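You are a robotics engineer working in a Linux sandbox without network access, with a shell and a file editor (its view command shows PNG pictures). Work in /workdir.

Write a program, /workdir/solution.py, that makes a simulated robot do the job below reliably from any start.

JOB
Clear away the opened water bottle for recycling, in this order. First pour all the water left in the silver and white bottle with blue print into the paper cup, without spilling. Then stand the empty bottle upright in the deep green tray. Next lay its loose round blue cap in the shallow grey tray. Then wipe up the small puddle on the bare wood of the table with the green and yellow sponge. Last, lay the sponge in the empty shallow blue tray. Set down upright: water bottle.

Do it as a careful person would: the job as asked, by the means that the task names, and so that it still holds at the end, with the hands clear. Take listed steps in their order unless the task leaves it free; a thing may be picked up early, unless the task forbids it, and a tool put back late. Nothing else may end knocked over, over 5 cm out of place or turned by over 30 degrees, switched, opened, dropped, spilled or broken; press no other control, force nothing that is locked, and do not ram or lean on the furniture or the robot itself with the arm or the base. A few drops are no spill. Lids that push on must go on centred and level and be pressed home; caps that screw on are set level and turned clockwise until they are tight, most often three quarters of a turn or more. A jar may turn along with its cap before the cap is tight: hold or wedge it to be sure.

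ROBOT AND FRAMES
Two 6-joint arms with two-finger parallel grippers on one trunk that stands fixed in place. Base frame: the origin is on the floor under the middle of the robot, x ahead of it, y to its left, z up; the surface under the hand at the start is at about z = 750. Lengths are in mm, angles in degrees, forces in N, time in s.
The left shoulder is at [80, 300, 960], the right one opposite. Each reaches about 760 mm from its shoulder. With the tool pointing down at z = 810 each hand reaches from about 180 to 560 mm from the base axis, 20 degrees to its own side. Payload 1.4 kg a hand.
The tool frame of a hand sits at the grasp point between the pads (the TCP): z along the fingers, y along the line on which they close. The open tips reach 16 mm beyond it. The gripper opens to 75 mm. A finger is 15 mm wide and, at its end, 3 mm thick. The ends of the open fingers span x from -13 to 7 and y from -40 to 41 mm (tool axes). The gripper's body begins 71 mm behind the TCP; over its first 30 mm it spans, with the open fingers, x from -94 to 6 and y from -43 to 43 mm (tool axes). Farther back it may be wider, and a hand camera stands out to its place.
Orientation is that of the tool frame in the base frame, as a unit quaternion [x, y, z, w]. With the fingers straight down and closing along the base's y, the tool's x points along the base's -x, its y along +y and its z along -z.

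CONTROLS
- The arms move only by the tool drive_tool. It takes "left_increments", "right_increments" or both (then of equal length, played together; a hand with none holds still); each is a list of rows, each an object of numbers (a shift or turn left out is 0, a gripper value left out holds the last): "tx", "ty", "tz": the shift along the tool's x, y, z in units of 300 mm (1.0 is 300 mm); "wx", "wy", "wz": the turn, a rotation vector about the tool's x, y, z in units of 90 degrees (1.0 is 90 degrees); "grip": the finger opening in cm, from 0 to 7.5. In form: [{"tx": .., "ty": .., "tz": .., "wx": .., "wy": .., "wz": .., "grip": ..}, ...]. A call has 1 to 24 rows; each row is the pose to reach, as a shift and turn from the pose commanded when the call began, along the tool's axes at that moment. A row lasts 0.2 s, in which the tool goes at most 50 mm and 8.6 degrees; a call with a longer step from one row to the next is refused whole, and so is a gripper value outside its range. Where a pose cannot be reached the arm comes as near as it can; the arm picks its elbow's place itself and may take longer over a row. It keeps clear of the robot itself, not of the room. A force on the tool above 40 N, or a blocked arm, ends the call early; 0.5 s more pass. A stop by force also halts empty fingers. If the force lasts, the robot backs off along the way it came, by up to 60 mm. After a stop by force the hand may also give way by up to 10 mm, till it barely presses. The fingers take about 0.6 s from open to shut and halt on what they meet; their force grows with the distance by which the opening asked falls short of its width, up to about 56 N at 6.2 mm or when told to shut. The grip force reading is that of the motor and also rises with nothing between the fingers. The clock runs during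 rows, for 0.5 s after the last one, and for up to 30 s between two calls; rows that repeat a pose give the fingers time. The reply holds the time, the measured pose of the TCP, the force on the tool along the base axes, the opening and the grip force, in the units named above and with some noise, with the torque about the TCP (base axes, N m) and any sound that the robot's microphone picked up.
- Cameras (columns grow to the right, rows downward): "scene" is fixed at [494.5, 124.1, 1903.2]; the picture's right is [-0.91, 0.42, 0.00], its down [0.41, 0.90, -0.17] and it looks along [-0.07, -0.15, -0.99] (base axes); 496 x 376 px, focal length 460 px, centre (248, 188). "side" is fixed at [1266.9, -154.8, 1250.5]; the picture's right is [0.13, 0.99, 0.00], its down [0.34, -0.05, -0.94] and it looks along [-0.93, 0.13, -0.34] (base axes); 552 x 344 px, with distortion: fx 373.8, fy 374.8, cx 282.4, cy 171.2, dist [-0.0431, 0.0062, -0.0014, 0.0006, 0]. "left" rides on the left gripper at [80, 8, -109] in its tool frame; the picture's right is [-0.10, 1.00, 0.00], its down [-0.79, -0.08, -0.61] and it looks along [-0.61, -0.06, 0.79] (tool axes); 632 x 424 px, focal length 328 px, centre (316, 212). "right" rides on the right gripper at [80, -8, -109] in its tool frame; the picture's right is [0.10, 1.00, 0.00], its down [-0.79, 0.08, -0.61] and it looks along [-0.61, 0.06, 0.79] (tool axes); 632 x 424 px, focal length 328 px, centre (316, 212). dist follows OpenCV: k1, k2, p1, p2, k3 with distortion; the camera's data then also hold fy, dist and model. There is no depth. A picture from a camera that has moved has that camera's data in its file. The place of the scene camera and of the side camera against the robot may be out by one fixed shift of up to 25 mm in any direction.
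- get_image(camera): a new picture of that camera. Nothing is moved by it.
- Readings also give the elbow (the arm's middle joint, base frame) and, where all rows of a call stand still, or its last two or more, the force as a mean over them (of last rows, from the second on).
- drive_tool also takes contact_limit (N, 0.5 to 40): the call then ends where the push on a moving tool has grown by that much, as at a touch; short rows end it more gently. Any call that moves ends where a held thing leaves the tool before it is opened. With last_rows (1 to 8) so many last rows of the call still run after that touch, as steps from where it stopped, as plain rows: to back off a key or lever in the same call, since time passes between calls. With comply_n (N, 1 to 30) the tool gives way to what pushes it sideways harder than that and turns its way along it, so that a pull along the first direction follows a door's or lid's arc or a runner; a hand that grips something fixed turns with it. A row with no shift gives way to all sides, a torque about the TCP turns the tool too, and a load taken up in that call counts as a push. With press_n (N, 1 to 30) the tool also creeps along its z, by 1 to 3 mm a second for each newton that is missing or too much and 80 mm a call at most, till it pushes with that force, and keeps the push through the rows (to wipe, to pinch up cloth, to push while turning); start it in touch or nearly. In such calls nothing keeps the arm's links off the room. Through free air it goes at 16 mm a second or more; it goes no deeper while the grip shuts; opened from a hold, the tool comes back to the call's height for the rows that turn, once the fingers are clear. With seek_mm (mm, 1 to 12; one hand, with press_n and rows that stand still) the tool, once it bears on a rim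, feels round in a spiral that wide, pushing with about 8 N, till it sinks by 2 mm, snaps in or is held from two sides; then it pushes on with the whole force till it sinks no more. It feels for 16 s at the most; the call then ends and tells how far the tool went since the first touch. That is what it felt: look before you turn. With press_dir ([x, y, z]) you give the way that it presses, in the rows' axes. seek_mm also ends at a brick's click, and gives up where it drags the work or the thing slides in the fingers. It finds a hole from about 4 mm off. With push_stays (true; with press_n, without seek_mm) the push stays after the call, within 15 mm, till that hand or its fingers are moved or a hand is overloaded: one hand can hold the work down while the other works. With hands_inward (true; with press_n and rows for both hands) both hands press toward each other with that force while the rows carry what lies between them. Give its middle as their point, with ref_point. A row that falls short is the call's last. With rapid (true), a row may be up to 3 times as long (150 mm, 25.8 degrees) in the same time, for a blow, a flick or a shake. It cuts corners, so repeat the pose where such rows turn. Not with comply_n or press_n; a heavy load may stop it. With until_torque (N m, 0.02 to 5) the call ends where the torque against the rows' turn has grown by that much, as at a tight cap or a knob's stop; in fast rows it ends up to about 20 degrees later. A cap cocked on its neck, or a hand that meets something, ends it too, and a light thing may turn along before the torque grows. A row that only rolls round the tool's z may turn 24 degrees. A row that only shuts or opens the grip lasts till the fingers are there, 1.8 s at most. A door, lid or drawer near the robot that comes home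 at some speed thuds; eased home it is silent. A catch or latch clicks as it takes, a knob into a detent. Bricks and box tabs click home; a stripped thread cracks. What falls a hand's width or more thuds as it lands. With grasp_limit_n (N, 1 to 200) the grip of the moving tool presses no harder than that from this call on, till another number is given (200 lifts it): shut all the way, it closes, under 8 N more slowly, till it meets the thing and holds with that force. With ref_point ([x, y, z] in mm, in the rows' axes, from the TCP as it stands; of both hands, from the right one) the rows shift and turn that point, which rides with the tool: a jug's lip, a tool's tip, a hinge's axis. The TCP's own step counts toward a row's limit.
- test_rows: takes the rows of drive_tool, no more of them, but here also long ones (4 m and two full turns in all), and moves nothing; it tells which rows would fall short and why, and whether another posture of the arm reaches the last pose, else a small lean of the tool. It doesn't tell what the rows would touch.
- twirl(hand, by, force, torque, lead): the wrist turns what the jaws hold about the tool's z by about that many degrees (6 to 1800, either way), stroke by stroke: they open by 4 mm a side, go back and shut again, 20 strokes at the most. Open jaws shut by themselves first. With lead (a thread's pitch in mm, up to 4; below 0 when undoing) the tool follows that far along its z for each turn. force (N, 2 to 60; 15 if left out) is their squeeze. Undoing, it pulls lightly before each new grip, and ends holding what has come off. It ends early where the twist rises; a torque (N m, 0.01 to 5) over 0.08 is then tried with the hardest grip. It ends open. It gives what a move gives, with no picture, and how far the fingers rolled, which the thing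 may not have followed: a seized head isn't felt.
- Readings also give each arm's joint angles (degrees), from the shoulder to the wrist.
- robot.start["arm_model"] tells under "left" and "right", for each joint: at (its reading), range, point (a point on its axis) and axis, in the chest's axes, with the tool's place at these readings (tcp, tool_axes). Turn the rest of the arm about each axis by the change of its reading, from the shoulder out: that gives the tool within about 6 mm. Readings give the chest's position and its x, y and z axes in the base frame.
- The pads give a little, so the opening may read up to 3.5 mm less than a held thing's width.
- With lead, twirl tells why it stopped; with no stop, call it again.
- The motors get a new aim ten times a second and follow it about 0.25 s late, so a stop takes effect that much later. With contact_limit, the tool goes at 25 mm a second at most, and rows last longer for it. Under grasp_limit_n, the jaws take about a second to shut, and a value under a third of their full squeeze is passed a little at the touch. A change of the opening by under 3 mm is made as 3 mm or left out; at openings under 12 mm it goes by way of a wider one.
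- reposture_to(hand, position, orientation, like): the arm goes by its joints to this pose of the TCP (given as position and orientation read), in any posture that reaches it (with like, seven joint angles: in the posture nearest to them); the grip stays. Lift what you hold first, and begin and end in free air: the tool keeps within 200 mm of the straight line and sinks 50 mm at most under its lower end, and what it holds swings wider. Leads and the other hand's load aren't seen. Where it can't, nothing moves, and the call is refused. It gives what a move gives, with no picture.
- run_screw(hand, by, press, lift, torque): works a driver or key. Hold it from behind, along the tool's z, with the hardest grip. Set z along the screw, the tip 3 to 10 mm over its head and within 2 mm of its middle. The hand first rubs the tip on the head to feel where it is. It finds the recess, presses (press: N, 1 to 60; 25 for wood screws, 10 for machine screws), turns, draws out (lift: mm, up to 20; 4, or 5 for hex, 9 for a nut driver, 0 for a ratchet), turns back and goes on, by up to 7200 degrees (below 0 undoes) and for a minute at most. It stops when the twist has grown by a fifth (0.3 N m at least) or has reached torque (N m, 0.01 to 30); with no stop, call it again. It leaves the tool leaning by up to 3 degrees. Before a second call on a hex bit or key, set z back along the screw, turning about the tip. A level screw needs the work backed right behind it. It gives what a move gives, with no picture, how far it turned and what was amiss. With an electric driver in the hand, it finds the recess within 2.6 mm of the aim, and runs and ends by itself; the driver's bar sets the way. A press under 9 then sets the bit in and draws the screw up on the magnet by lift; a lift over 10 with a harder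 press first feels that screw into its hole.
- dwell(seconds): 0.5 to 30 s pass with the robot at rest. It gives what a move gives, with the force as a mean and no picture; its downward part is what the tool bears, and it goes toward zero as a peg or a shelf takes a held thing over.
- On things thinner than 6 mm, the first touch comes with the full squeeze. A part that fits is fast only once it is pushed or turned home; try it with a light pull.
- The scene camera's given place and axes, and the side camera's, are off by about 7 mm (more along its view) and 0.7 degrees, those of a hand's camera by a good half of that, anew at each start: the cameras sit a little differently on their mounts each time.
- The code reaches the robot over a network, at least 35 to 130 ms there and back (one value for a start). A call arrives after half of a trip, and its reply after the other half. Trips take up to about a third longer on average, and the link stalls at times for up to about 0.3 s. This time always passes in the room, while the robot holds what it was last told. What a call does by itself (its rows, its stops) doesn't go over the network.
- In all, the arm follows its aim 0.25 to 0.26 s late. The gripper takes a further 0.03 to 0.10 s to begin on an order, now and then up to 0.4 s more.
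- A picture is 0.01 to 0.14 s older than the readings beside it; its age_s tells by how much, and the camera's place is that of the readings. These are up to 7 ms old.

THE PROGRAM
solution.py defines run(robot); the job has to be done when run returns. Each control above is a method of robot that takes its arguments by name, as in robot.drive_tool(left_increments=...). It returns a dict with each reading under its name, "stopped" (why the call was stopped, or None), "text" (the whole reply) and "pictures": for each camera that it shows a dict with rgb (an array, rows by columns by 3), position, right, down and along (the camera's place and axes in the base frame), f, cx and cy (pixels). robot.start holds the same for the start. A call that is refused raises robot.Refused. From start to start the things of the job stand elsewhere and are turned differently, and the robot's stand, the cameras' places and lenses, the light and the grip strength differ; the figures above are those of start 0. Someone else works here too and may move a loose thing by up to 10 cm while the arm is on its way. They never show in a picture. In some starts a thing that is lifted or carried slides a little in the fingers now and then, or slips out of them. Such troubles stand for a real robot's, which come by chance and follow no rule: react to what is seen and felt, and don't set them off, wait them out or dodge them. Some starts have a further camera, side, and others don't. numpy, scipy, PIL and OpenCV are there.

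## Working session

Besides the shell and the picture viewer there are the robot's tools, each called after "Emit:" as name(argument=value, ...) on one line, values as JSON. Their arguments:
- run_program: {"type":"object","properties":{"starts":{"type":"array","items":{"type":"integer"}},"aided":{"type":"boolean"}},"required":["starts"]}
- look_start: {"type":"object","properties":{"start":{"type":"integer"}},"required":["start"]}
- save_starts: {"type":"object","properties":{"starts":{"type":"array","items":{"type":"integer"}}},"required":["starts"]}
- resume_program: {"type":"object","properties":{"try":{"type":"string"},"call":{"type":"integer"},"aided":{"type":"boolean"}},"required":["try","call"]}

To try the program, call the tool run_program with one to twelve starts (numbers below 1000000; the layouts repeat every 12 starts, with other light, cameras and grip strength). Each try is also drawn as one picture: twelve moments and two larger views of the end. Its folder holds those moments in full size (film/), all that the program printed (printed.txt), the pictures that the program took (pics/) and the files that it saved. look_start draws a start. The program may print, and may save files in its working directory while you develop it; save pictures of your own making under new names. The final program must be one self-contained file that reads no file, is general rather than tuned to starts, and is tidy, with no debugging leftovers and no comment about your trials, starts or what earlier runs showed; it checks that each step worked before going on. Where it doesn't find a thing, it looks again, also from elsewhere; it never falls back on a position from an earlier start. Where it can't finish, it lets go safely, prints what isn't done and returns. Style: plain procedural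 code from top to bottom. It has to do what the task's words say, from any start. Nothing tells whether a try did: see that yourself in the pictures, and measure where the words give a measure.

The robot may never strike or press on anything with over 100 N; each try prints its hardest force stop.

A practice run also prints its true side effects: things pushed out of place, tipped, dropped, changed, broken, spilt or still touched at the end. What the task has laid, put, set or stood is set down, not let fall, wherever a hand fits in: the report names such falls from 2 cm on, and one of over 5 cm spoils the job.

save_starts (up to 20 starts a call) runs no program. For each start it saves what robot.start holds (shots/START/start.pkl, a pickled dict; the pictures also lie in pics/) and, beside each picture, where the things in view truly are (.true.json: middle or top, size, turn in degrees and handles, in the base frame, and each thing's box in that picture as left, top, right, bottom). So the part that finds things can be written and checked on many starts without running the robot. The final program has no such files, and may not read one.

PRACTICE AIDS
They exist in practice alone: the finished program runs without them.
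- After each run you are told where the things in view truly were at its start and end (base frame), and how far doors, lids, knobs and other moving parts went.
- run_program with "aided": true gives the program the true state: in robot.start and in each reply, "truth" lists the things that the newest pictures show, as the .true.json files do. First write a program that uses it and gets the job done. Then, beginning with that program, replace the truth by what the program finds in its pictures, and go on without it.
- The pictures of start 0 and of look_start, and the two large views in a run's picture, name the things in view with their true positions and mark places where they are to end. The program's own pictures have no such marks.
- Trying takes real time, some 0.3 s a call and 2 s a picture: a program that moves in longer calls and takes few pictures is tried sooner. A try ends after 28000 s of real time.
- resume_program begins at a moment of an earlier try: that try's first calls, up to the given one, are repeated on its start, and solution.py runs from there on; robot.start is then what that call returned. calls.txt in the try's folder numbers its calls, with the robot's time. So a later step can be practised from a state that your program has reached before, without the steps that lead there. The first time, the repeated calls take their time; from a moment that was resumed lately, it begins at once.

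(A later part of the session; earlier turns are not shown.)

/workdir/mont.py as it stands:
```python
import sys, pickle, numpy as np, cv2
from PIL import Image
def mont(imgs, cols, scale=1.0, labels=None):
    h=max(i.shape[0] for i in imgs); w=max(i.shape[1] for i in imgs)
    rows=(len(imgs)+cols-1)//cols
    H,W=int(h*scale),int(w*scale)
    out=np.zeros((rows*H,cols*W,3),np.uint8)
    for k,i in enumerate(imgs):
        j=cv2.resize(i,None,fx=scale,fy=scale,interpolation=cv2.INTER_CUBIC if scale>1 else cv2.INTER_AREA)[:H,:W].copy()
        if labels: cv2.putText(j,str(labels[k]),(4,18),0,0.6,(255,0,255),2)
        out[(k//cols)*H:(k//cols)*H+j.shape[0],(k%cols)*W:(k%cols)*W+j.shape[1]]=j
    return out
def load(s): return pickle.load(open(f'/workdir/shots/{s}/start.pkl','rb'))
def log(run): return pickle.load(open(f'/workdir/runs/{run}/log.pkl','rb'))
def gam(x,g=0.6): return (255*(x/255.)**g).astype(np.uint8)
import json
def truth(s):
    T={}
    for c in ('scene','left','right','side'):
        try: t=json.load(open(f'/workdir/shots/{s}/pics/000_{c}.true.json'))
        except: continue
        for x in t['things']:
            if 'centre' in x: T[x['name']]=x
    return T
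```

```bash
cd /workdir && ls -la . dev runs | head -100 && cat py && cat dev/p1_geometry.py
```

```text
.:
total 48
drwxr-xr-x  7 agent agent 4096 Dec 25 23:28 .
drwxr-xr-x 22 root  root  4096 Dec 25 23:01 ..
drwxr-xr-x  2 agent agent 4096 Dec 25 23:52 dev
-rwxr-xr-x  1 agent agent   70 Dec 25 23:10 mk.sh
-rw-r--r--  1 agent agent 1098 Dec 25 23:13 mont.py
drwxr-xr-x  2 agent agent 4096 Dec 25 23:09 pics
-rwxr-xr-x  1 agent agent  116 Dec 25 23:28 py
drwxr-xr-x 17 agent agent 4096 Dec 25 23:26 runs
drwxr-xr-x 22 agent agent 4096 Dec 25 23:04 shots
-rw-r--r--  1 agent agent 6738 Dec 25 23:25 solution.py
drwxr-xr-x  3 agent agent 4096 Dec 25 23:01 start0

dev:
total 128
drwxr-xr-x 2 agent agent  4096 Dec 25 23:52 .
drwxr-xr-x 7 agent agent  4096 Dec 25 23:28 ..
-rw-r--r-- 1 agent agent   819 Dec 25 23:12 camerr.py
-rw-r--r-- 1 agent agent  1726 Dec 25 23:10 e1.py
-rw-r--r-- 1 agent agent  4619 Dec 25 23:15 e2.py
-rw-r--r-- 1 agent agent  2078 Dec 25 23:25 e3.py
-rw-r--r-- 1 agent agent   658 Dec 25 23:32 errmodel.py
-rw-r--r-- 1 agent agent  2590 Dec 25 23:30 fingerfit.py
-rw-r--r-- 1 agent agent  4267 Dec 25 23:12 fit0.py
-rw-r--r-- 1 agent agent  6015 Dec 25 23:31 gt.py
-rw-r--r-- 1 agent agent  2204 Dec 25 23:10 kin.py
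-rw-r--r-- 1 agent agent  2456 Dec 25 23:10 mot.py
-rw-r--r-- 1 agent agent 14535 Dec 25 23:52 p1_geometry.py
-rw-r--r-- 1 agent agent 18594 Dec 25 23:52 p2_vision.py
-rw-r--r-- 1 agent agent  1484 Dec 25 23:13 reach.py
-rw-r--r-- 1 agent agent   986 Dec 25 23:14 reach2.py
-rw-r--r-- 1 agent agent  2461 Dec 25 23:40 tfind.py
-rw-r--r-- 1 agent agent   764 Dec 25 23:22 tips.py
-rw-r--r-- 1 agent agent  3017 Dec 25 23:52 tvis.py
-rw-r--r-- 1 agent agent  8978 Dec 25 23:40 vis.py

runs:
total 68
drwxr-xr-x 17 agent agent 4096 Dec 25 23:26 .
drwxr-xr-x  7 agent agent 4096 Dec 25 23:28 ..
drwxr-xr-x  4 agent agent 4096 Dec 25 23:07 002_start0
drwxr-xr-x  4 agent agent 4096 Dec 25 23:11 003_start0
drwxr-xr-x  4 agent agent 4096 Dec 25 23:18 004_start0
drwxr-xr-x  4 agent agent 4096 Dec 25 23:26 005_start12
drwxr-xr-x  4 agent agent 4096 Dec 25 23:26 005_start13
drwxr-xr-x  4 agent agent 4096 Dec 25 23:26 005_start14
drwxr-xr-x  4 agent agent 4096 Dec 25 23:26 005_start15
drwxr-xr-x  4 agent agent 4096 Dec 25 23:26 005_start16
drwxr-xr-x  4 agent agent 4096 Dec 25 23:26 005_start17
drwxr-xr-x  4 agent agent 4096 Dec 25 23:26 005_start18
drwxr-xr-x  4 agent agent 4096 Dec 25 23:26 005_start19
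drwxr-xr-x  4 agent agent 4096 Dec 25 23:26 005_start20
drwxr-xr-x  4 agent agent 4096 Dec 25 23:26 005_start21
drwxr-xr-x  4 agent agent 4096 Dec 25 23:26 005_start22
drwxr-xr-x  4 agent agent 4096 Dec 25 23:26 005_start23
#!/bin/bash
PYTHONPATH=$PYTHONPATH:/workdir:/workdir/dev OMP_NUM_THREADS=1 OPENBLAS_NUM_THREADS=1 exec python3 "$@"
"""Pour a bottle out into a cup, put bottle, cap and sponge in their trays and wipe up a puddle.

Lengths are in mm and angles in degrees. A pose is (position, rotation matrix), a place on the
table is (x, y, yaw). A check that fails raises RuntimeError, and the step is then tried anew.
"""
import cv2
import numpy as np
from scipy.spatial.transform import Rotation

TABLE = 750.0
TRAY_FLOOR = 2.0
OPEN = 75.0
UP = np.array([0.0, 0.0, 1.0])
WORK_AREA = ((250, 700), (-580, 580))
CELL = 2.0

SIDE = {'left': 1, 'right': -1}
LINKS = np.array([264.0, 252.2, 74.0])
KINK = 13.77
WRIST = np.array([-44.0, 0.0, -166.3])
JOINT_LOW = np.array([-148, -88, KINK + 12, -88, 2, -118])
JOINT_HIGH = np.array([173, 118, 175, 88, 178, 118])
# Outline of an open finger as the hand camera sees it, from the outer edge round the tip.
FINGER_OUTLINE = np.array([[7.5, 51.3, -31], [7.5, 43.8, -13], [7.5, 40.2, 9], [5, 38.5, 15.5],
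                           [3, 37.5, 16.4], [-5, 37.5, 16.6], [-17.5, 37.5, 4], [-32, 37.5, -17]])

# Each thing as a stack of level cuts: height, half length, half width, corner radius.
CUTS = {
    'bottle': [(z, r, r, r) for z, r in ((0, 28), (5, 31.2), (50, 31.2), (95, 31.2), (140, 31.2),
                                         (163, 18), (180, 16))],
    'cup': [(z, r, r, r) for z, r in ((0, 30), (18, 32.5), (52, 37), (86, 41), (111, 44.7))],
    'cap': [(z, r, r, r) for z, r in ((0, 19.8), (13.5, 19.8), (15.5, 18))],
    'sponge': [(0, 44.5, 29.5, 7), (28, 45, 30, 8), (31.5, 43.5, 28.5, 7)],
    'green tray': [(0, 75, 75, 4), (28, 75, 75, 4)],
    'grey tray': [(0, 52, 52, 4), (12.4, 52, 52, 4)],
    'blue tray': [(0, 52, 38, 4), (10, 52, 38, 4)],
}
# Lightness, blueness and greenness of each top against the wood's: (mean, spread).
COLOUR = {
    'bottle': ((0.2, 0.1, 0), (0.22, 0.6, 0.2)),
    'label': ((0.65, 0.2, 0), (0.4, 0.9, 0.3)),
    'cup': ((0.75, 0, 0), (0.5, 0.18, 0.08)),
    'cap': ((0.5, 1.6, -0.35), (0.55, 0.6, 0.35)),
    'sponge': ((0.33, 0.2, 0.52), (0.25, 0.25, 0.27)),
    'green tray': ((0.25, 0.22, 0.47), (0.25, 0.27, 0.27)),
    'grey tray': ((0.64, 0.18, -0.04), (0.25, 0.12, 0.08)),
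    'blue tray': ((0.5, 0.8, -0.18), (0.38, 0.35, 0.2)),
}

# What the robot knows at the moment; filled by run().
S = {}


# ---------------------------------------------------------------- geometry

def spin(vector):
    return cv2.Rodrigues(np.radians(np.asarray(vector, float)))[0]


def turn_between(a, b):
    """The rotation vector, in the axes of a, that leads from a to b."""
    return np.degrees(Rotation.from_matrix(a.T @ b).as_rotvec())


def facing(yaw, pitch):
    """Tool axes with the fingers pointing along yaw and pitch below level, camera underneath."""
    return spin(UP * yaw) @ spin([0, 90 + pitch, 0])


def chain(outer, inner):
    return outer[0] + outer[1] @ inner[0], outer[1] @ inner[1]


def carry(frame, points):
    return frame[0] + points @ frame[1].T


def frame_at(place, yaw=0.0, height=0.0):
    return np.array([place[0], place[1], TABLE + height]), spin(UP * (place[2] + yaw))


def backed(goal, distance):
    return goal[0] - distance * goal[1][:, 2], goal[1]


def raised(goal, height):
    return goal[0] + height * UP, goal[1]


def apart(a, b):
    return np.hypot(a[0] - b[0], a[1] - b[1])


def symmetry(name):
    """The turn after which a thing looks the same; 0 for a round one."""
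    _, length, width, corner = CUTS[name][0]
    return 0 if length == corner else 90 if length == width else 180


def rim_distance(x, y, length, width, corner):
    u, v = abs(x) - length + corner, abs(y) - width + corner
    return np.hypot(np.maximum(u, 0), np.maximum(v, 0)) + np.minimum(np.maximum(u, v), 0) - corner


def shell(cuts):
    angles = np.radians(np.arange(5, 360, 10))
    c, s = np.cos(angles), np.sin(angles)
    return np.vstack([np.c_[(a - r) * np.sign(c) + r * c, (b - r) * np.sign(s) + r * s, z + 0 * c]
                      for z, a, b, r in cuts])


def grid(xs, ys, height):
    x, y = np.meshgrid(xs, ys, indexing='ij')
    return np.dstack([x, y, np.full(x.shape, TABLE + height)])


# ---------------------------------------------------------------- the arms

def shoulder(hand):
    return S['chest'] + [60, 300 * SIDE[hand], 0]


def bearing(hand, point):
    x, y = point[:2] - shoulder(hand)[:2]
    return np.degrees(np.arctan2(y, x))


def lean(hand, point):
    """The turn from the tool axes that the motors read to those that its camera has shown."""
    return spin(spin(UP * bearing(hand, point)) @ S['tilt'][hand])


def as_true(hand, position, axes):
    return position + S['shift'][hand], lean(hand, position) @ axes


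def as_read(hand, position, axes):
    position = position - S['shift'][hand]
    return position, lean(hand, position).T @ axes


def reading(hand):
    now = S['readings']
    return (np.array(now[hand + '_position']),
            Rotation.from_quat(now[hand + '_orientation']).as_matrix())


def pose(hand):
    return as_true(hand, *reading(hand))


def opening(hand):
    return S['readings'][hand + '_grip_width']


def joints(hand, goal):
    """Joint angles for a tool pose; beyond reach, the elbow reads less than straight."""
    position, axes = as_read(hand, *goal)
    side, wrist, along = SIDE[hand], position + axes @ WRIST - shoulder(hand), axes[:, 2]
    azimuth = np.arctan2(wrist[1], wrist[0])
    out = np.array([np.cos(azimuth), np.sin(azimuth), 0])
    across = np.array([-out[1], out[0], 0])
    slope = (np.arctan2(along @ out, along[2]) + 1.2) % (2 * np.pi) - 1.2
    level = out * np.cos(slope) - UP * np.sin(slope)
    r, h = wrist @ out - 20 - LINKS[2] * np.sin(slope), wrist[2] - LINKS[2] * np.cos(slope)
    cosine = (r * r + h * h - LINKS[0] ** 2 - LINKS[1] ** 2) / (2 * LINKS[0] * LINKS[1])
    bend = np.arccos(np.clip(cosine, -1, 1)) - max(cosine - 1, 0)
    upper = np.arctan2(r, h) - np.arctan2(LINKS[1] * np.sin(bend), LINKS[0] + LINKS[1] * np.cos(bend))
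    angles = [-side * azimuth, upper, bend, slope - upper - bend,
              side * np.arcsin(np.clip(along @ across, -1, 1)),
              side * np.arctan2(level @ axes[:, 1], level @ axes[:, 0])]
    return np.degrees(angles) + [0, 0, KINK, -KINK, 90, 0]


def posture(hand, angles):
    """The tool pose for these joint angles, and the joints' places from shoulder to wrist."""
    side = SIDE[hand]
    slopes = np.radians(np.cumsum(angles[1:4]) - [0, KINK, 0])
    plane = spin(UP * -side * angles[0])
    links = np.c_[LINKS * np.sin(slopes), np.zeros(3), LINKS * np.cos(slopes)]
    bones = shoulder(hand) + np.cumsum(np.vstack([[20, 0, 0], links]), axis=0) @ plane.T
    axes = (plane @ spin([0, np.degrees(slopes[2]), 0]) @ spin([side * (90 - angles[4]), 0, 0])
            @ spin(UP * -side * angles[5]))
    return as_true(hand, bones[-1] - axes @ WRIST, axes), bones + S['shift'][hand]


def joint_room(hand, path):
    angles = np.array([joints(hand, goal) for goal in path])
    return min((angles - JOINT_LOW).min(), (JOINT_HIGH - angles).min())


def rod(radius, *corners):
    points = np.vstack([np.linspace(a, b, 5) for a, b in zip(corners, corners[1:])])
    return np.c_[points, np.full(len(points), radius)]


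def hand_parts(hand, width=None):
    """The gripper and what it holds, as convex clusters of balls (x, y, z, r) in tool axes."""
    h = (opening(hand) if width is None else width) / 2
    w = max(h + 17, 35)
    parts = [rod(1.5, (6, s * (h + 27), -64), (6, s * (h + 7), -14), (4, s * (h + 1), 15),
                 (-5, s * (h + 1), 16), (-33, s * (h + 1), -18), (-92, s * (h + 1), -64))
             for s in (1, -1)]
    parts.append(rod(11, (-4, w, -73), (-84, w, -73), (-84, -w, -73), (-4, -w, -73), (-4, w, -73)))
    parts.append(rod(36, (-44, 0, -115), WRIST))
    parts.append(rod(17, (82, 8 * SIDE[hand], -113), (20, 0, -135)))
    if S['held'][hand]:
        position, axes = S['hold'][hand]
        points = (shell(CUTS[S['held'][hand]]) - position) @ axes
        parts.append(np.c_[points, np.ones(len(points))])
    return parts


def arm_parts(hand, goal):
    bones = posture(hand, joints(hand, goal))[1]
    return [rod(45, a, b) for a, b in zip(bones, bones[1:])]


def lying():
    return {name: place for name, place in S['places'].items() if name not in S['held'].values()}


def free_room(hand, path, ignore=(), width=None):
    """For each pose, the gap between the arm with its load and the nearest thing."""
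    parts = np.vstack(hand_parts(hand, width))
    balls = np.array([np.vstack([np.c_[carry(goal, parts[:, :3]), parts[:, 3]], *arm_parts(hand, goal)])
                      for goal in path])
    height = balls[..., 2] - TABLE
    gaps = np.full(height.shape, 999.0) if 'table' in ignore else height
    for name, place in lying().items():
        if name not in ignore:
            origin, axes = frame_at(place)
            local, cuts = (balls[..., :3] - origin) @ axes, np.array(CUTS[name])
            size = [np.interp(height, cuts[:, 0], cuts[:, k]) for k in (1, 2, 3)]
            beside, above = rim_distance(local[..., 0], local[..., 1], *size), height - cuts[-1, 0]
            gap = np.hypot(np.maximum(beside, 0), np.maximum(above, 0))
            gaps = np.minimum(gaps, gap + np.minimum(np.maximum(beside, above), 0))
    return (gaps - balls[..., 3]).min(axis=1)


def choose(hand, options, ignore, what, width=None):
    """Of options (choice, cost, poses), the choice that leaves most room to things and joints."""
    best, best_score = None, -np.inf
    for choice, cost, path in options:
        slack = joint_room(hand, path)
        if slack > 0:
            gap = free_room(hand, path, ignore, width).min()
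            score = min(gap, 20) + 0.3 * min(gap, 45) + min(slack, 12) - cost
            if gap > 2 and score > best_score:
                best, best_score = choice, score
    if best is None:
        raise RuntimeError('no room or reach to ' + what)
    return best


# ---------------------------------------------------------------- moving

def line(start, goal, step=30.0, swing=6.0):
    shift, turn = goal[0] - start[0], turn_between(start[1], goal[1])
    count = int(max(np.linalg.norm(shift) / step, np.linalg.norm(turn) / swing)) + 1
    return [(start[0] + shift * k, start[1] @ spin(turn * k)) for k in np.linspace(0, 1, count + 1)[1:]]


def arc(hand, start, goal, step, swing):
    """Poses from start to goal with all joints turning evenly, eased at both ends."""
    first, last = joints(hand, start), joints(hand, goal)
    shares = np.linspace(0, 1, 25)
    fine = [posture(hand, first + (last - first) * k)[0] for k in shares]
    rows = np.cumsum([0] + [max(np.linalg.norm(b[0] - a[0]) / step,
                                np.linalg.norm(turn_between(a[1], b[1])) / swing) + 1e-6
                            for a, b in zip(fine, fine[1:])])
    t = np.linspace(0, 1, int(1.3 * rows[-1]) + 2)[1:]
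    eased = 0.45 * t + 0.55 * t * t * (3 - 2 * t)
    return [posture(hand, first + (last - first) * k)[0] for k in np.interp(eased * rows[-1], rows, shares)]


def send(hand, rows, **options):
    S['readings'] = reply = S['robot'].drive_tool(**{hand + '_increments': rows}, **options)
    return reply['stopped']


def drive(hand, path, **options):
    """Play poses, counted from where the tool is, which takes up the joints' lag."""
    path = [reading(hand)] + [as_read(hand, *goal) for goal in path]
    for first in range(0, len(path) - 1, 24):
        origin, axes = path[first]
        rows = [dict(zip(('tx', 'ty', 'tz', 'wx', 'wy', 'wz'),
                         np.r_[(p - origin) @ axes / 300, turn_between(axes, r) / 90].tolist()))
                for p, r in path[first + 1:first + 25]]
        stopped = send(hand, rows, **options)
        check_hold(hand, stopped)
        if stopped and 'contact_limit' in options:
            return
        if stopped:
            raise RuntimeError(f'the {hand} arm was stopped: {stopped}')


def slide(hand, goal, step=12.0, **options):
    drive(hand, line(pose(hand), goal, step, step / 3), **options)


def settle(hand, goal, within=1.5):
    for _ in range(4):
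        position, axes = pose(hand)
        if (np.linalg.norm(goal[0] - position) < within
                and np.linalg.norm(turn_between(axes, goal[1])) < within):
            return
        slide(hand, goal)


def travel(hand, goal):
    """Go to a pose by the lowest way that keeps clear of everything."""
    start = pose(hand)
    step, swing = {None: (42, 7.5), 'bottle': (20, 4)}.get(S['held'][hand], (30, 6))
    ends = free_room(hand, [start, goal])
    best, best_spare = None, -12.0
    for rise, pull in ((None, 0), (0, 0), (40, 0), (40, 0.5), (90, 0), (90, 0.5), (150, 0), (150, 0.5), (220, 0.4)):
        stops = [start, goal]
        if rise is not None:
            top = max(start[0][2], goal[0][2]) + rise
            stops[1:1] = [(p + (top - p[2]) * (UP - pull * spin(UP * bearing(hand, p))[:, 0]), r)
                          for p, r in (start, goal) if top - p[2] > 5]
        if joint_room(hand, stops[1:]) < -2:
            continue
        path = [way for a, b in zip(stops, stops[1:]) for way in arc(hand, a, b, step, swing)]
        points = np.array([p for p, _ in path])
        wanted = np.min([gap + 0.25 * np.linalg.norm(points - end[0], axis=1)
                         for gap, end in zip(ends, (start, goal))], axis=0)
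        spare = (free_room(hand, path) - np.minimum(wanted, 35)).min()
        if spare > best_spare:
            best, best_spare = path, spare
        if spare > -3:
            break
    if best is None:
        raise RuntimeError(f'no clear way for the {hand} hand')
    drive(hand, best)


def grip(hand, width, force=200):
    send(hand, [{'grip': width / 10}] * 2, grasp_limit_n=force)


def let_go(hand, width=OPEN):
    name, S['held'][hand] = S['held'][hand], None
    if name:
        (position, axes), (offset, turn) = pose(hand), S['hold'][hand]
        own = axes @ turn.T
        yaw = np.degrees(np.arctan2(own[1, 0], own[0, 0])) if symmetry(name) else 0.0
        S['places'][name] = np.r_[(position - own @ offset)[:2], yaw]
    grip(hand, width)


def check_hold(hand, stopped):
    name = S['held'][hand]
    gone = 'left the' in (stopped or '') or 'slip' in (stopped or '')
    if name and (gone or opening(hand) < S['grip width'][hand] - 12):
        let_go(hand)
        raise RuntimeError(f'the {name} slipped out of the fingers')


def park(hand):
    side = SIDE[hand]
    travel(hand, as_true(hand, shoulder(hand) + [110, 190 * side, 60], facing(60 * side, 75)))
```

```bash
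cd /workdir && cat dev/p2_vision.py && cat dev/tvis.py
```

```text
# ---------------------------------------------------------------- seeing

def project(view, points):
    local = (points - view['at']) @ view['axes']
    return local[..., :2] / np.maximum(local[..., 2:], 1) * view['f'] + view['centre']


def sample(image, pixels):
    flat = pixels.reshape(-1, pixels.shape[-2], 2).astype(np.float32)
    values = cv2.remap(image, flat[..., 0], flat[..., 1], cv2.INTER_LINEAR)
    return values.reshape(pixels.shape[:-1] + image.shape[2:])


def in_sight(view, points):
    return sample(view['clear'], project(view, points)) > 0.99


def without(view, points, radius):
    """The view with the convex hull of these balls blotted out."""
    depth = (points - view['at']) @ view['axes'][:, 2]
    ahead = depth > radius + 12
    if not ahead.any():
        return view
    size = (radius * view['f'] / np.maximum(depth, 1) + 2)[ahead, None, None]
    ring = project(view, points[ahead])[:, None] + size * shell([(0, 1, 1, 1)])[::3, :2]
    clear = view['clear'].copy()
    cv2.fillConvexPoly(clear, cv2.convexHull(np.clip(ring, -9000, 9000).reshape(-1, 2).astype(np.int32)), 0)
    return {**view, 'clear': clear}


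def camera_axes(picture):
    return Rotation.from_matrix(np.array([picture[k] for k in ('right', 'down', 'along')]).T).as_matrix()


def snap(camera):
    """A new picture with the readings that go with it."""
    return camera, S['robot'].get_image(camera=camera)['pictures'][camera], S['readings']


def make_view(shot):
    """A picture with its camera's pose, the robot blotted out and the wood's colour as unit."""
    camera, picture, readings = shot
    latest, S['readings'] = S['readings'], readings
    if camera == 'scene':
        at, axes, pivot = picture['position'], camera_axes(picture), picture['position']
    else:
        (at, axes), pivot = chain(pose(camera), S['mount'][camera]), pose(camera)[0]
    view = {'camera': camera, 'at': at, 'axes': axes, 'pivot': pivot, 'f': picture['f'],
            'centre': np.array([picture['cx'], picture['cy']]) - 0.5,
            'clear': np.pad(np.ones(np.array(picture['rgb'].shape[:2]) - 4, np.float32), 2)}
    for hand in SIDE:
        margin = 1.5 if hand == camera else 14
        for part in hand_parts(hand):
            view = without(view, carry(pose(hand), part[:, :3]), part[:, 3] + margin)
        for part in arm_parts(hand, pose(hand)) if hand != camera else []:
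            view = without(view, part[:, :3], part[:, 3] + margin)
    S['readings'] = latest

    rgb = cv2.GaussianBlur(picture['rgb'].astype(np.float32), (0, 0), 0.7)
    table = grid(np.arange(340, 590, 5), np.arange(-550, 550, 5), 0)
    seen = sample(rgb, project(view, table))[in_sight(view, table)]
    if len(seen) > 300:
        level = seen.min(axis=1)
        S['wood'][camera] = np.median(seen[level >= 0.8 * np.percentile(level, 85)], axis=0)
    view['image'] = image = (rgb / S['wood'].get(camera, 200)).astype(np.float32)
    darkest = image.min(axis=2)
    view['down'], view['across'] = np.gradient(np.dstack([image, np.clip(darkest, 0.4, 1.05), darkest]), axis=(0, 1))
    return view


def find_mount(hand, shots):
    """Where the camera sits on the hand: the shift that lays the fingers' outline on theirs."""
    _, picture, readings = shots[-1]
    position = np.array(readings[hand + '_position'])
    tool = Rotation.from_quat(readings[hand + '_orientation']).as_matrix()
    view = {'at': (picture['position'] - position) @ tool, 'axes': tool.T @ camera_axes(picture),
            'f': picture['f'], 'centre': np.array([picture['cx'], picture['cy']]) - 0.5}
    corners = np.array([FINGER_OUTLINE, FINGER_OUTLINE[::-1] * [1, -1, 1]])
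    points = np.linspace(corners[:, :-1], corners[:, 1:], 6)[1:-1]
    edge = np.diff(project(view, corners), axis=1)
    normals = np.broadcast_to(edge[..., ::-1] * [-1, 1] / np.linalg.norm(edge, axis=2, keepdims=True),
                              points.shape[:-1] + (2,)).reshape(-1, 2)
    grey = np.sqrt(np.mean([shot[1]['rgb'].mean(axis=2) for shot in shots], axis=0)).astype(np.float32)
    for step, count, blur in ((1.2, 14, 2.5), (0.3, 8, 1.0)):
        slope = np.dstack(np.gradient(cv2.GaussianBlur(grey, (0, 0), blur))[::-1])
        shifts = step * np.mgrid[(slice(-count, count + 1),) * 3].reshape(3, -1).T
        outward = (sample(slope, project(view, points.reshape(-1, 3) - shifts[:, None])) * normals).sum(axis=2)
        view['at'] = view['at'] + shifts[np.tanh(outward * blur).sum(axis=1).argmax()]
    S['mount'][hand] = view['at'], view['axes']


def likeness(pixels, name):
    light = pixels.mean(axis=-1) + 0.01
    tints = np.stack([light, (pixels[..., 2] - pixels[..., 0]) / light,
                      1.5 * (pixels[..., 1] + 0.01 - light) / light], axis=-1)
    mean, spread = COLOUR[name]
    return 1 / (1 + (((tints - mean) / spread) ** 4).sum(axis=-1))


def candidates(view, name, area):
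    """The likeliest places of a thing, from its cuts matched on the picture laid flat at their heights."""
    cuts = CUTS[name]
    half = int((max(np.hypot(a - r, b - r) + r for _, a, b, r in cuts) + 12) / CELL)
    xs, ys = [np.arange(low - half * CELL, high + half * CELL, CELL) for low, high in area]
    layers = []
    for height, *_ in cuts:
        plane = grid(xs, ys, height)
        flat = sample(view['image'], project(view, plane))
        gx, gy = np.gradient(cv2.GaussianBlur(flat, (0, 0), 1.0), axis=(0, 1))
        power = (gx * gx + gy * gy).sum(axis=2) + 0.001
        layer = np.dstack([(gx * gx - gy * gy).sum(axis=2) / power, 2 * (gx * gy).sum(axis=2) / power,
                           likeness(flat, 'label' if name == 'bottle' and height < 150 else name)])
        clear = cv2.erode(in_sight(view, plane).astype(np.float32), np.ones((3, 3)))
        layers.append((layer * clear[..., None]).astype(np.float32))
    x, y = np.mgrid[-half:half + 1, -half:half + 1] * CELL
    yaws, scores = np.arange(0, symmetry(name) or 1, 10.0), []
    for yaw in np.radians(yaws):
        score = 0
        for layer, cut in zip(layers, cuts):
            d = rim_distance(np.cos(yaw) * x + np.sin(yaw) * y, np.cos(yaw) * y - np.sin(yaw) * x, *cut[1:])
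            nx, ny = np.gradient(d / CELL)
            band, inner, outer = [k / k.sum() for k in (np.exp(-(d / 2.5) ** 2), d < -2, abs(d - 7) < 4)]
            top = cut is cuts[-1]
            band *= 0.4 * top + 0.6 / len(cuts)
            tint = {'bottle': inner * (0.25 if top else 0.07),
                    'cup': inner * 0.4 * top}.get(name, (0.5 * inner - 0.3 * outer) * top)
            kernel = np.dstack([band * (nx * nx - ny * ny), band * 2 * nx * ny, tint])
            score = score + cv2.matchTemplate(layer, kernel.astype(np.float32), cv2.TM_CCORR)
        scores.append(score)
    turn, score, found = np.argmax(scores, axis=0), np.max(scores, axis=0), []
    for _ in range(4):
        i, j = np.unravel_index(score.argmax(), score.shape)
        found.append(np.array([xs[i + half], ys[j + half], yaws[turn[i, j]]]))
        score[max(i - 12, 0):i + 13, max(j - 12, 0):j + 13] = -1
    return found


def distance_to(view, name, place):
    return np.linalg.norm(frame_at(place, 0, CUTS[name][-1][0])[0] - view['at'])


def outlines(view, places):
    """The things' outlines in the picture: (name, points in sight, normals, kind of edge, share in sight)."""
    found = []
    for name in sorted(places, key=lambda n: distance_to(view, n, places[n])):
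        cuts, frame = CUTS[name], frame_at(places[name])
        parts = {'bottle': [(cuts[-1:], 'hole'), (cuts[:-1], 'pale')],
                 'cup': [(cuts[-1:], 'pale'), (cuts, 'pale')]}.get(name, [(cuts, 'dark')])
        if name == 'bottle' and view['at'][2] < TABLE + cuts[-1][0] + 30:
            parts = [(cuts[-2:], 'pale'), parts[1]]
        for part, kind in parts:
            points = carry(frame, shell(part))
            points = points[(points - view['at']) @ view['axes'][:, 2] > 25]
            if len(points) < 20:
                continue
            pixels = project(view, points)
            hull = cv2.convexHull(pixels.astype(np.float32), returnPoints=False)[:, 0]
            hull = np.r_[hull, hull[0]]
            sides = np.diff(pixels[hull], axis=0)
            run = np.r_[0, np.cumsum(np.linalg.norm(sides, axis=1) + 1e-6)]
            marks = np.linspace(0, run[-1], int(np.clip(run[-1] / 3, 24, 150)), endpoint=False)
            normals = (sides[:, ::-1] * [1, -1] / np.diff(run)[:, None])[np.searchsorted(run, marks, 'right') - 1]
            points = np.stack([np.interp(marks, run, points[hull, k]) for k in range(3)], axis=1)
            seen = in_sight(view, points)
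            if seen.sum() > 5:
                found.append((name, points[seen], normals[seen], kind, seen.mean()))
        view = without(view, carry(frame, shell(cuts)), 0.5)
    return found


def slopes(view, points, normals, offsets):
    """The picture's slope across and along an outline, at these pixel offsets from it."""
    pixels = project(view, points)[:, None] + np.array(offsets)[:, None] * normals[:, None]
    gx, gy = sample(view['across'], pixels), sample(view['down'], pixels)
    nx, ny = normals[:, 0, None, None], normals[:, 1, None, None]
    return gx * nx + gy * ny, gy * nx - gx * ny


def refine(view, places, reaches):
    """Fit the things' places and the camera's height and tilt to the edges in the picture."""
    names = list(places)
    start = np.concatenate([np.zeros(3)] + [places[name] for name in names])
    doubt = S['doubt'][view['camera']]
    weight_of_start = np.r_[5 * doubt, doubt, doubt, np.full(3 * len(names), 15.0)] ** -2.0

    def state(x):
        tilt = spin([x[1], x[2], 0])
        moved = {'at': view['pivot'] + tilt @ (view['at'] - view['pivot']) + x[0] * UP,
                 'axes': tilt @ view['axes'], 'pivot': view['pivot'] + x[0] * UP}
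        return {**view, **moved}, dict(zip(names, x[3:].reshape(-1, 3)))

    x = start
    for reach in reaches:
        now, where = state(x)
        rows = []
        for name, points, normals, kind, _ in outlines(now, where):
            span = max(reach * view['f'] / np.linalg.norm(points.mean(axis=0) - now['at']), reach / 2 + 1)
            offsets = np.linspace(-span, span, 41)
            across, along = slopes(now, points, normals, offsets)
            if kind == 'pale':
                gain = (np.linalg.norm(across[..., :3], axis=2) - np.linalg.norm(along[..., :3], axis=2)) / 1.7
            else:
                gain = (across - abs(along))[..., 3 if kind == 'dark' else 4]
            gain = np.sqrt(np.maximum(gain, 0))
            pick = np.argmax(gain * np.exp(-0.7 * (offsets / span) ** 2), axis=1)
            trust = np.minimum(gain[np.arange(len(pick)), pick] / 0.17, 1) ** 2 * min(0.3, 15 / len(pick))
            i, degree = 3 + 3 * names.index(name), np.radians(np.eye(3))
            moves = {0: -UP, 1: np.cross(points - now['pivot'], degree[0]),
                     2: np.cross(points - now['pivot'], degree[1]), i: np.eye(3)[0], i + 1: np.eye(3)[1]}
            if symmetry(name):
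                moves[i + 2] = np.cross(degree[2], points - frame_at(where[name])[0])
            effect, pixels = np.zeros((len(pick), len(x))), project(now, points)
            for j, move in moves.items():
                effect[:, j] = ((project(now, points + 0.01 * move) - pixels) * normals).sum(axis=1) / 0.01
            rows.append((effect, offsets[pick], trust, np.full(len(pick), span)))
        if not rows:
            break
        effect, gap, trust, span = map(np.concatenate, zip(*rows))
        step = np.zeros(len(x))
        for soft in (1, 0.6, 0.4, 0.3, 0.3):
            weight = trust / (1 + ((gap - effect @ step) / (soft * span)) ** 2) ** 2
            step = np.linalg.solve(effect.T @ (effect * weight[:, None]) + np.diag(weight_of_start),
                                   effect.T @ (weight * gap) + weight_of_start * (start - x))
        x = x + step
    return *state(x), x[:3]


def evidence(view, name, place):
    """How well edges and colour bear a thing out at a place, and the share of it in sight."""
    parts = outlines(view, {name: place})
    if not parts:
        return 0.0, 0.0
    support, counts = [], []
    for _, points, normals, kind, share in parts:
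        across, along = slopes(view, points, normals, [-0.7, 0, 0.7])
        outward = across[..., 4].sum(axis=1) > 0 if kind == 'hole' else True
        across, along = [(g[..., :3] ** 2).mean(axis=(1, 2)) for g in (across, along)]
        support.append(np.mean(outward * (across - 2 * along) / (across + 2 * along + 1e-4)))
        counts.append(share)
    height, length, width, _ = CUTS[name][-1]
    top = carry(frame_at(place), np.vstack([shell([(height, length * k, width * k, width * k * (length == width))])
                                            for k in (0.3, 0.55, 0.75)]))
    seen = in_sight(view, top) & (view['at'][2] > TABLE + height + 30)
    colour = likeness(sample(view['image'], project(view, top))[seen], name).mean() if seen.sum() > 8 else 0.6
    return np.average(support, weights=counts) * min(colour / 0.6, 1), max(counts[-1], np.mean(counts))


def spot(view, name, area):
    """The place of a thing in a view, or None. It is sought in the area if it isn't where it was."""
    last = S['places'].get(name)
    best, best_score = None, 0.0
    for search in (False, True):
        starts = (candidates(view, name, area) if area else []) if search else [] if last is None else [last]
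        for start in starts:
            now, where, _ = refine(view, {name: start}, (10, 5, 2.5, 2))
            quality, share = evidence(now, name, where[name])
            score = quality * share ** 0.25
            if quality > (0.5 if search else 0.42) and share > 0.18 and score > best_score:
                best, best_score = (now, where[name]), score
        if best_score > 0.58:
            break
    return best


def study(view, wanted=(), everywhere=False):
    """Bring the places of the things in a view, and its hand's error, up to date; returns their names."""
    camera, known = view['camera'], lying()
    names = [name for name in CUTS if name not in S['held'].values() and (name in known or name in wanted)]
    names.sort(key=lambda n: distance_to(view, n, known[n]) if n in known else -CUTS[n][-1][0])
    found, rest = {}, view
    for name in names:
        area = WORK_AREA
        if name in known and not (everywhere and name in wanted):
            place, height = known[name], CUTS[name][-1][0]
            share = in_sight(rest, carry(frame_at(place), shell(CUTS[name][-1:]))).mean()
            steep = apart(place, view['at']) < 2.2 * (view['at'][2] - TABLE - height / 2)
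            if name not in wanted and (share < 0.5 or not steep):
                rest = without(rest, carry(frame_at(place), shell(CUTS[name])), 3)
                continue
            area = [(v - 140, v + 140) for v in place[:2]] if steep else None
        hit = spot(rest, name, area)
        if hit:
            found[name] = hit[1]
            rest = {**rest, 'clear': without({**hit[0], 'clear': rest['clear']},
                                             carry(frame_at(hit[1]), shell(CUTS[name])), 0.5)['clear']}
    if not found:
        return []

    now, found, (rise, *tilt) = refine(view, found, (10, 5, 2.5, 2))
    offset = np.zeros(2)
    if camera != 'scene':
        limit = 25 if S['doubt'][camera] < 2 else 60
        gaps = [(known[n] - found[n])[:2] for n in found if n in known and apart(known[n], found[n]) < limit]
        if gaps:
            offset = np.median(gaps, axis=0) * (1 if len(gaps) > 1 or limit > 25 else 0.5)
        S['shift'][camera] = S['shift'][camera] + [*offset, rise]
        S['tilt'][camera] = S['tilt'][camera] + np.r_[tilt, 0] @ spin(UP * bearing(camera, view['pivot']))
        S['doubt'][camera] = 1.0
    view.update(at=now['at'] + [*offset, 0], axes=now['axes'])
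    for name, place in found.items():
        place = place + [*offset, 0]
        if name in known and symmetry(name):
            place[2] -= symmetry(name) * round((place[2] - known[name][2]) / symmetry(name))
        if camera == 'scene' or name in wanted or apart(place, known[name]) > 18:
            S['places'][name] = place
    return list(found)


def look(camera, *wanted, everywhere=False):
    return study(make_view(snap(camera)), wanted, everywhere)


def wet_edges(view, area):
    """Cells of the table, the slope of sharp faint edges on them, and which of them are bare wood."""
    for name, place in lying().items():
        view = without(view, carry(frame_at(place), shell(CUTS[name])), 5)
    cells = grid(*[np.arange(low, high, CELL) for low, high in area], 0)
    flat = sample(view['image'], project(view, cells))
    bare = cv2.erode((in_sight(view, cells) & (flat.min(axis=2) > 0.55)).astype(np.float32), np.ones((5, 5)))
    red = np.log(np.clip(flat[..., 0], 0.1, 1.08))
    sharp, soft = [cv2.GaussianBlur(red * bare, (0, 0), blur) / (cv2.GaussianBlur(bare, (0, 0), blur) + 1e-4)
                   for blur in (0.9, 3.5)]
    bare = cv2.erode(bare, np.ones((3, 3)))
    return cells[..., :2], (np.dstack(np.gradient(sharp - soft)) * bare[..., None]).astype(np.float32), bare > 0


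def wet_points(view, centre):
    """Points on the rim of any water round the centre, and the share of that ground in sight."""
    cells, slope, bare = wet_edges(view, [(v - 70, v + 70) for v in centre])
    away = np.linalg.norm(cells - centre, axis=2)
    rim = (np.linalg.norm(slope, axis=2) > 0.012) & (away < 52)
    _, labels, stats, _ = cv2.connectedComponentsWithStats(rim.astype(np.uint8))
    return cells[rim & (stats[labels, cv2.CC_STAT_AREA] >= 12)], bare[away < 38].mean()


def spot_puddle(view):
    """The rim of the patch of bare wood that is darker than all round it, or None."""
    cells, slope, _ = wet_edges(view, WORK_AREA)
    slope = slope / np.maximum(np.linalg.norm(slope, axis=2, keepdims=True), 0.015)
    x, y = np.mgrid[-22:23, -22:23] * CELL
    radius = np.hypot(x, y) + 1e-6
    ring = np.dstack([x, y]) / radius[..., None] ** 2 * (abs(radius - 30) < 13)[..., None] * CELL / (2 * np.pi)
    score = cv2.matchTemplate(np.maximum(np.linalg.norm(slope, axis=2, keepdims=True) - 0.5, 0) * 2 * slope,
                              ring.astype(np.float32), cv2.TM_CCORR)
    score = cv2.GaussianBlur(score, (0, 0), 2)
    i, j = np.unravel_index(score.argmax(), score.shape)
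    S['dbg puddle'] = score, cells[22:-22, 22:-22]
    points, _ = wet_points(view, cells[i + 22, j + 22])
    return points if score[i, j] > 0.6 and len(points) > 40 else None

import pickle, time, sys, gt
from mont import log, mont, Image
exec(open('/workdir/dev/p1_geometry.py').read()+open('/workdir/dev/p2_vision.py').read())
np.set_printoptions(linewidth=220,suppress=True,precision=1)
G=pickle.load(open('/tmp/gt.pkl','rb'))
TN={'bottle':'water can','cup':'paper cup','cap':'water can cap','sponge':'sponge','green tray':'green dice tray','grey tray':'grey plate tray','blue tray':'blue card tray'}
def tplace(T,n):
    t=T[TN[n]]; return np.array([*t['centre'][:2],0 if not symmetry(n) else gt.syaw(t) if n=='sponge' else t['yaw']+90 if n=='blue tray' else t['yaw']])
def reset(r):
    S.clear(); S.update({'readings':r,'chest':np.array([0,0,960.]),'places':{},'wood':{},'mount':{},'hold':{},'held':dict(left=None,right=None),'shift':{h:np.zeros(3) for h in SIDE},'tilt':{h:np.zeros(3) for h in SIDE},'doubt':dict(scene=.01,left=2.5,right=2.5)})
if __name__=='__main__':
  for s in map(int,sys.argv[1:]):
    L=log(f'005_start{s}'); T=L[-1][4]; reset(L[0][3]); sh=lambda i:(L[i][1],L[i][2],L[i][3]); t0=time.time()
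    idx=lambda tag,cam:[i for i,l in enumerate(L) if l[:2]==(tag,cam)]
    out=[]
    for h in SIDE:
        find_mount(h,[sh(idx(t,h)[0]) for t in('start','park','wide')]); mc,mR=gt.mount(s,h)
        out.append(-S['mount'][h][0]@S['mount'][h][1]+mc@mR)
    v=make_view(sh(idx('parked','scene')[0])); f=study(v,list(CUTS))
    e=np.array([S['places'][n][:2]-tplace(T,n)[:2] for n in f]); m=np.median(e,0); pd=spot_puddle(v); sc,ce=S['dbg puddle']
    print(s,'mount',*out,'missing',set(CUTS)-set(f),'scene shift',m,'res',np.linalg.norm(e-m,axis=1),'puddle',None if pd is None else (len(pd),pd.mean(0)-m,np.ptp(pd,axis=0)),round(sc.max(),2),round(sc[np.linalg.norm(ce-pd.mean(0),axis=2)>70].max(),2) if pd is not None else '',round(time.time()-t0))
    line=[]
    for tag,cam,want in (('wide','left',None),('l1','left','bottle'),('l2','left','bottle'),('l3','left','bottle'),('wide','right',None),('watch','right','cup'),('watch','scene',None),('c0','right','cap'),('c1','right','cap'),('g0','right','grey tray'),('g1','right','grey tray'),('s0','right','sponge'),('s1','right','sponge'),('b0','right','blue tray'),('b1','right','blue tray')):
        if not idx(tag,cam): continue
        i=idx(tag,cam)[0]; v=make_view(sh(i)); old={k:p.copy() for k,p in S['places'].items()}; f=study(v,[want] if want else [])
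        jump=[(n,round(apart(old[n],S['places'][n]))) for n in old if apart(old[n],S['places'][n])>15]
        txt=f'{tag}:{len(f)}'
        if want and want not in f: txt+=' MISS'
        elif want and (s,i) in G:
            g=G[s,i]; z=CUTS[want][-1][0]/2; a=(frame_at(S['places'][want],0,z)[0]-v['at'])@v['axes']; b=(frame_at(tplace(T,want),0,z)[0]-g['c'])@g['R']; d=(a-b)@b/np.linalg.norm(b)
            txt+=f'({np.sqrt(((a-b)**2).sum()-d*d):.1f},{d:.0f})'
        if jump: txt+=f' JUMP{jump}'
        line.append(txt)
    print('   ',*line,'| shift',*[S['shift'][h]-[*m,0] for h in SIDE],'tilt',*[S['tilt'][h][:2] for h in SIDE],round(time.time()-t0))
```

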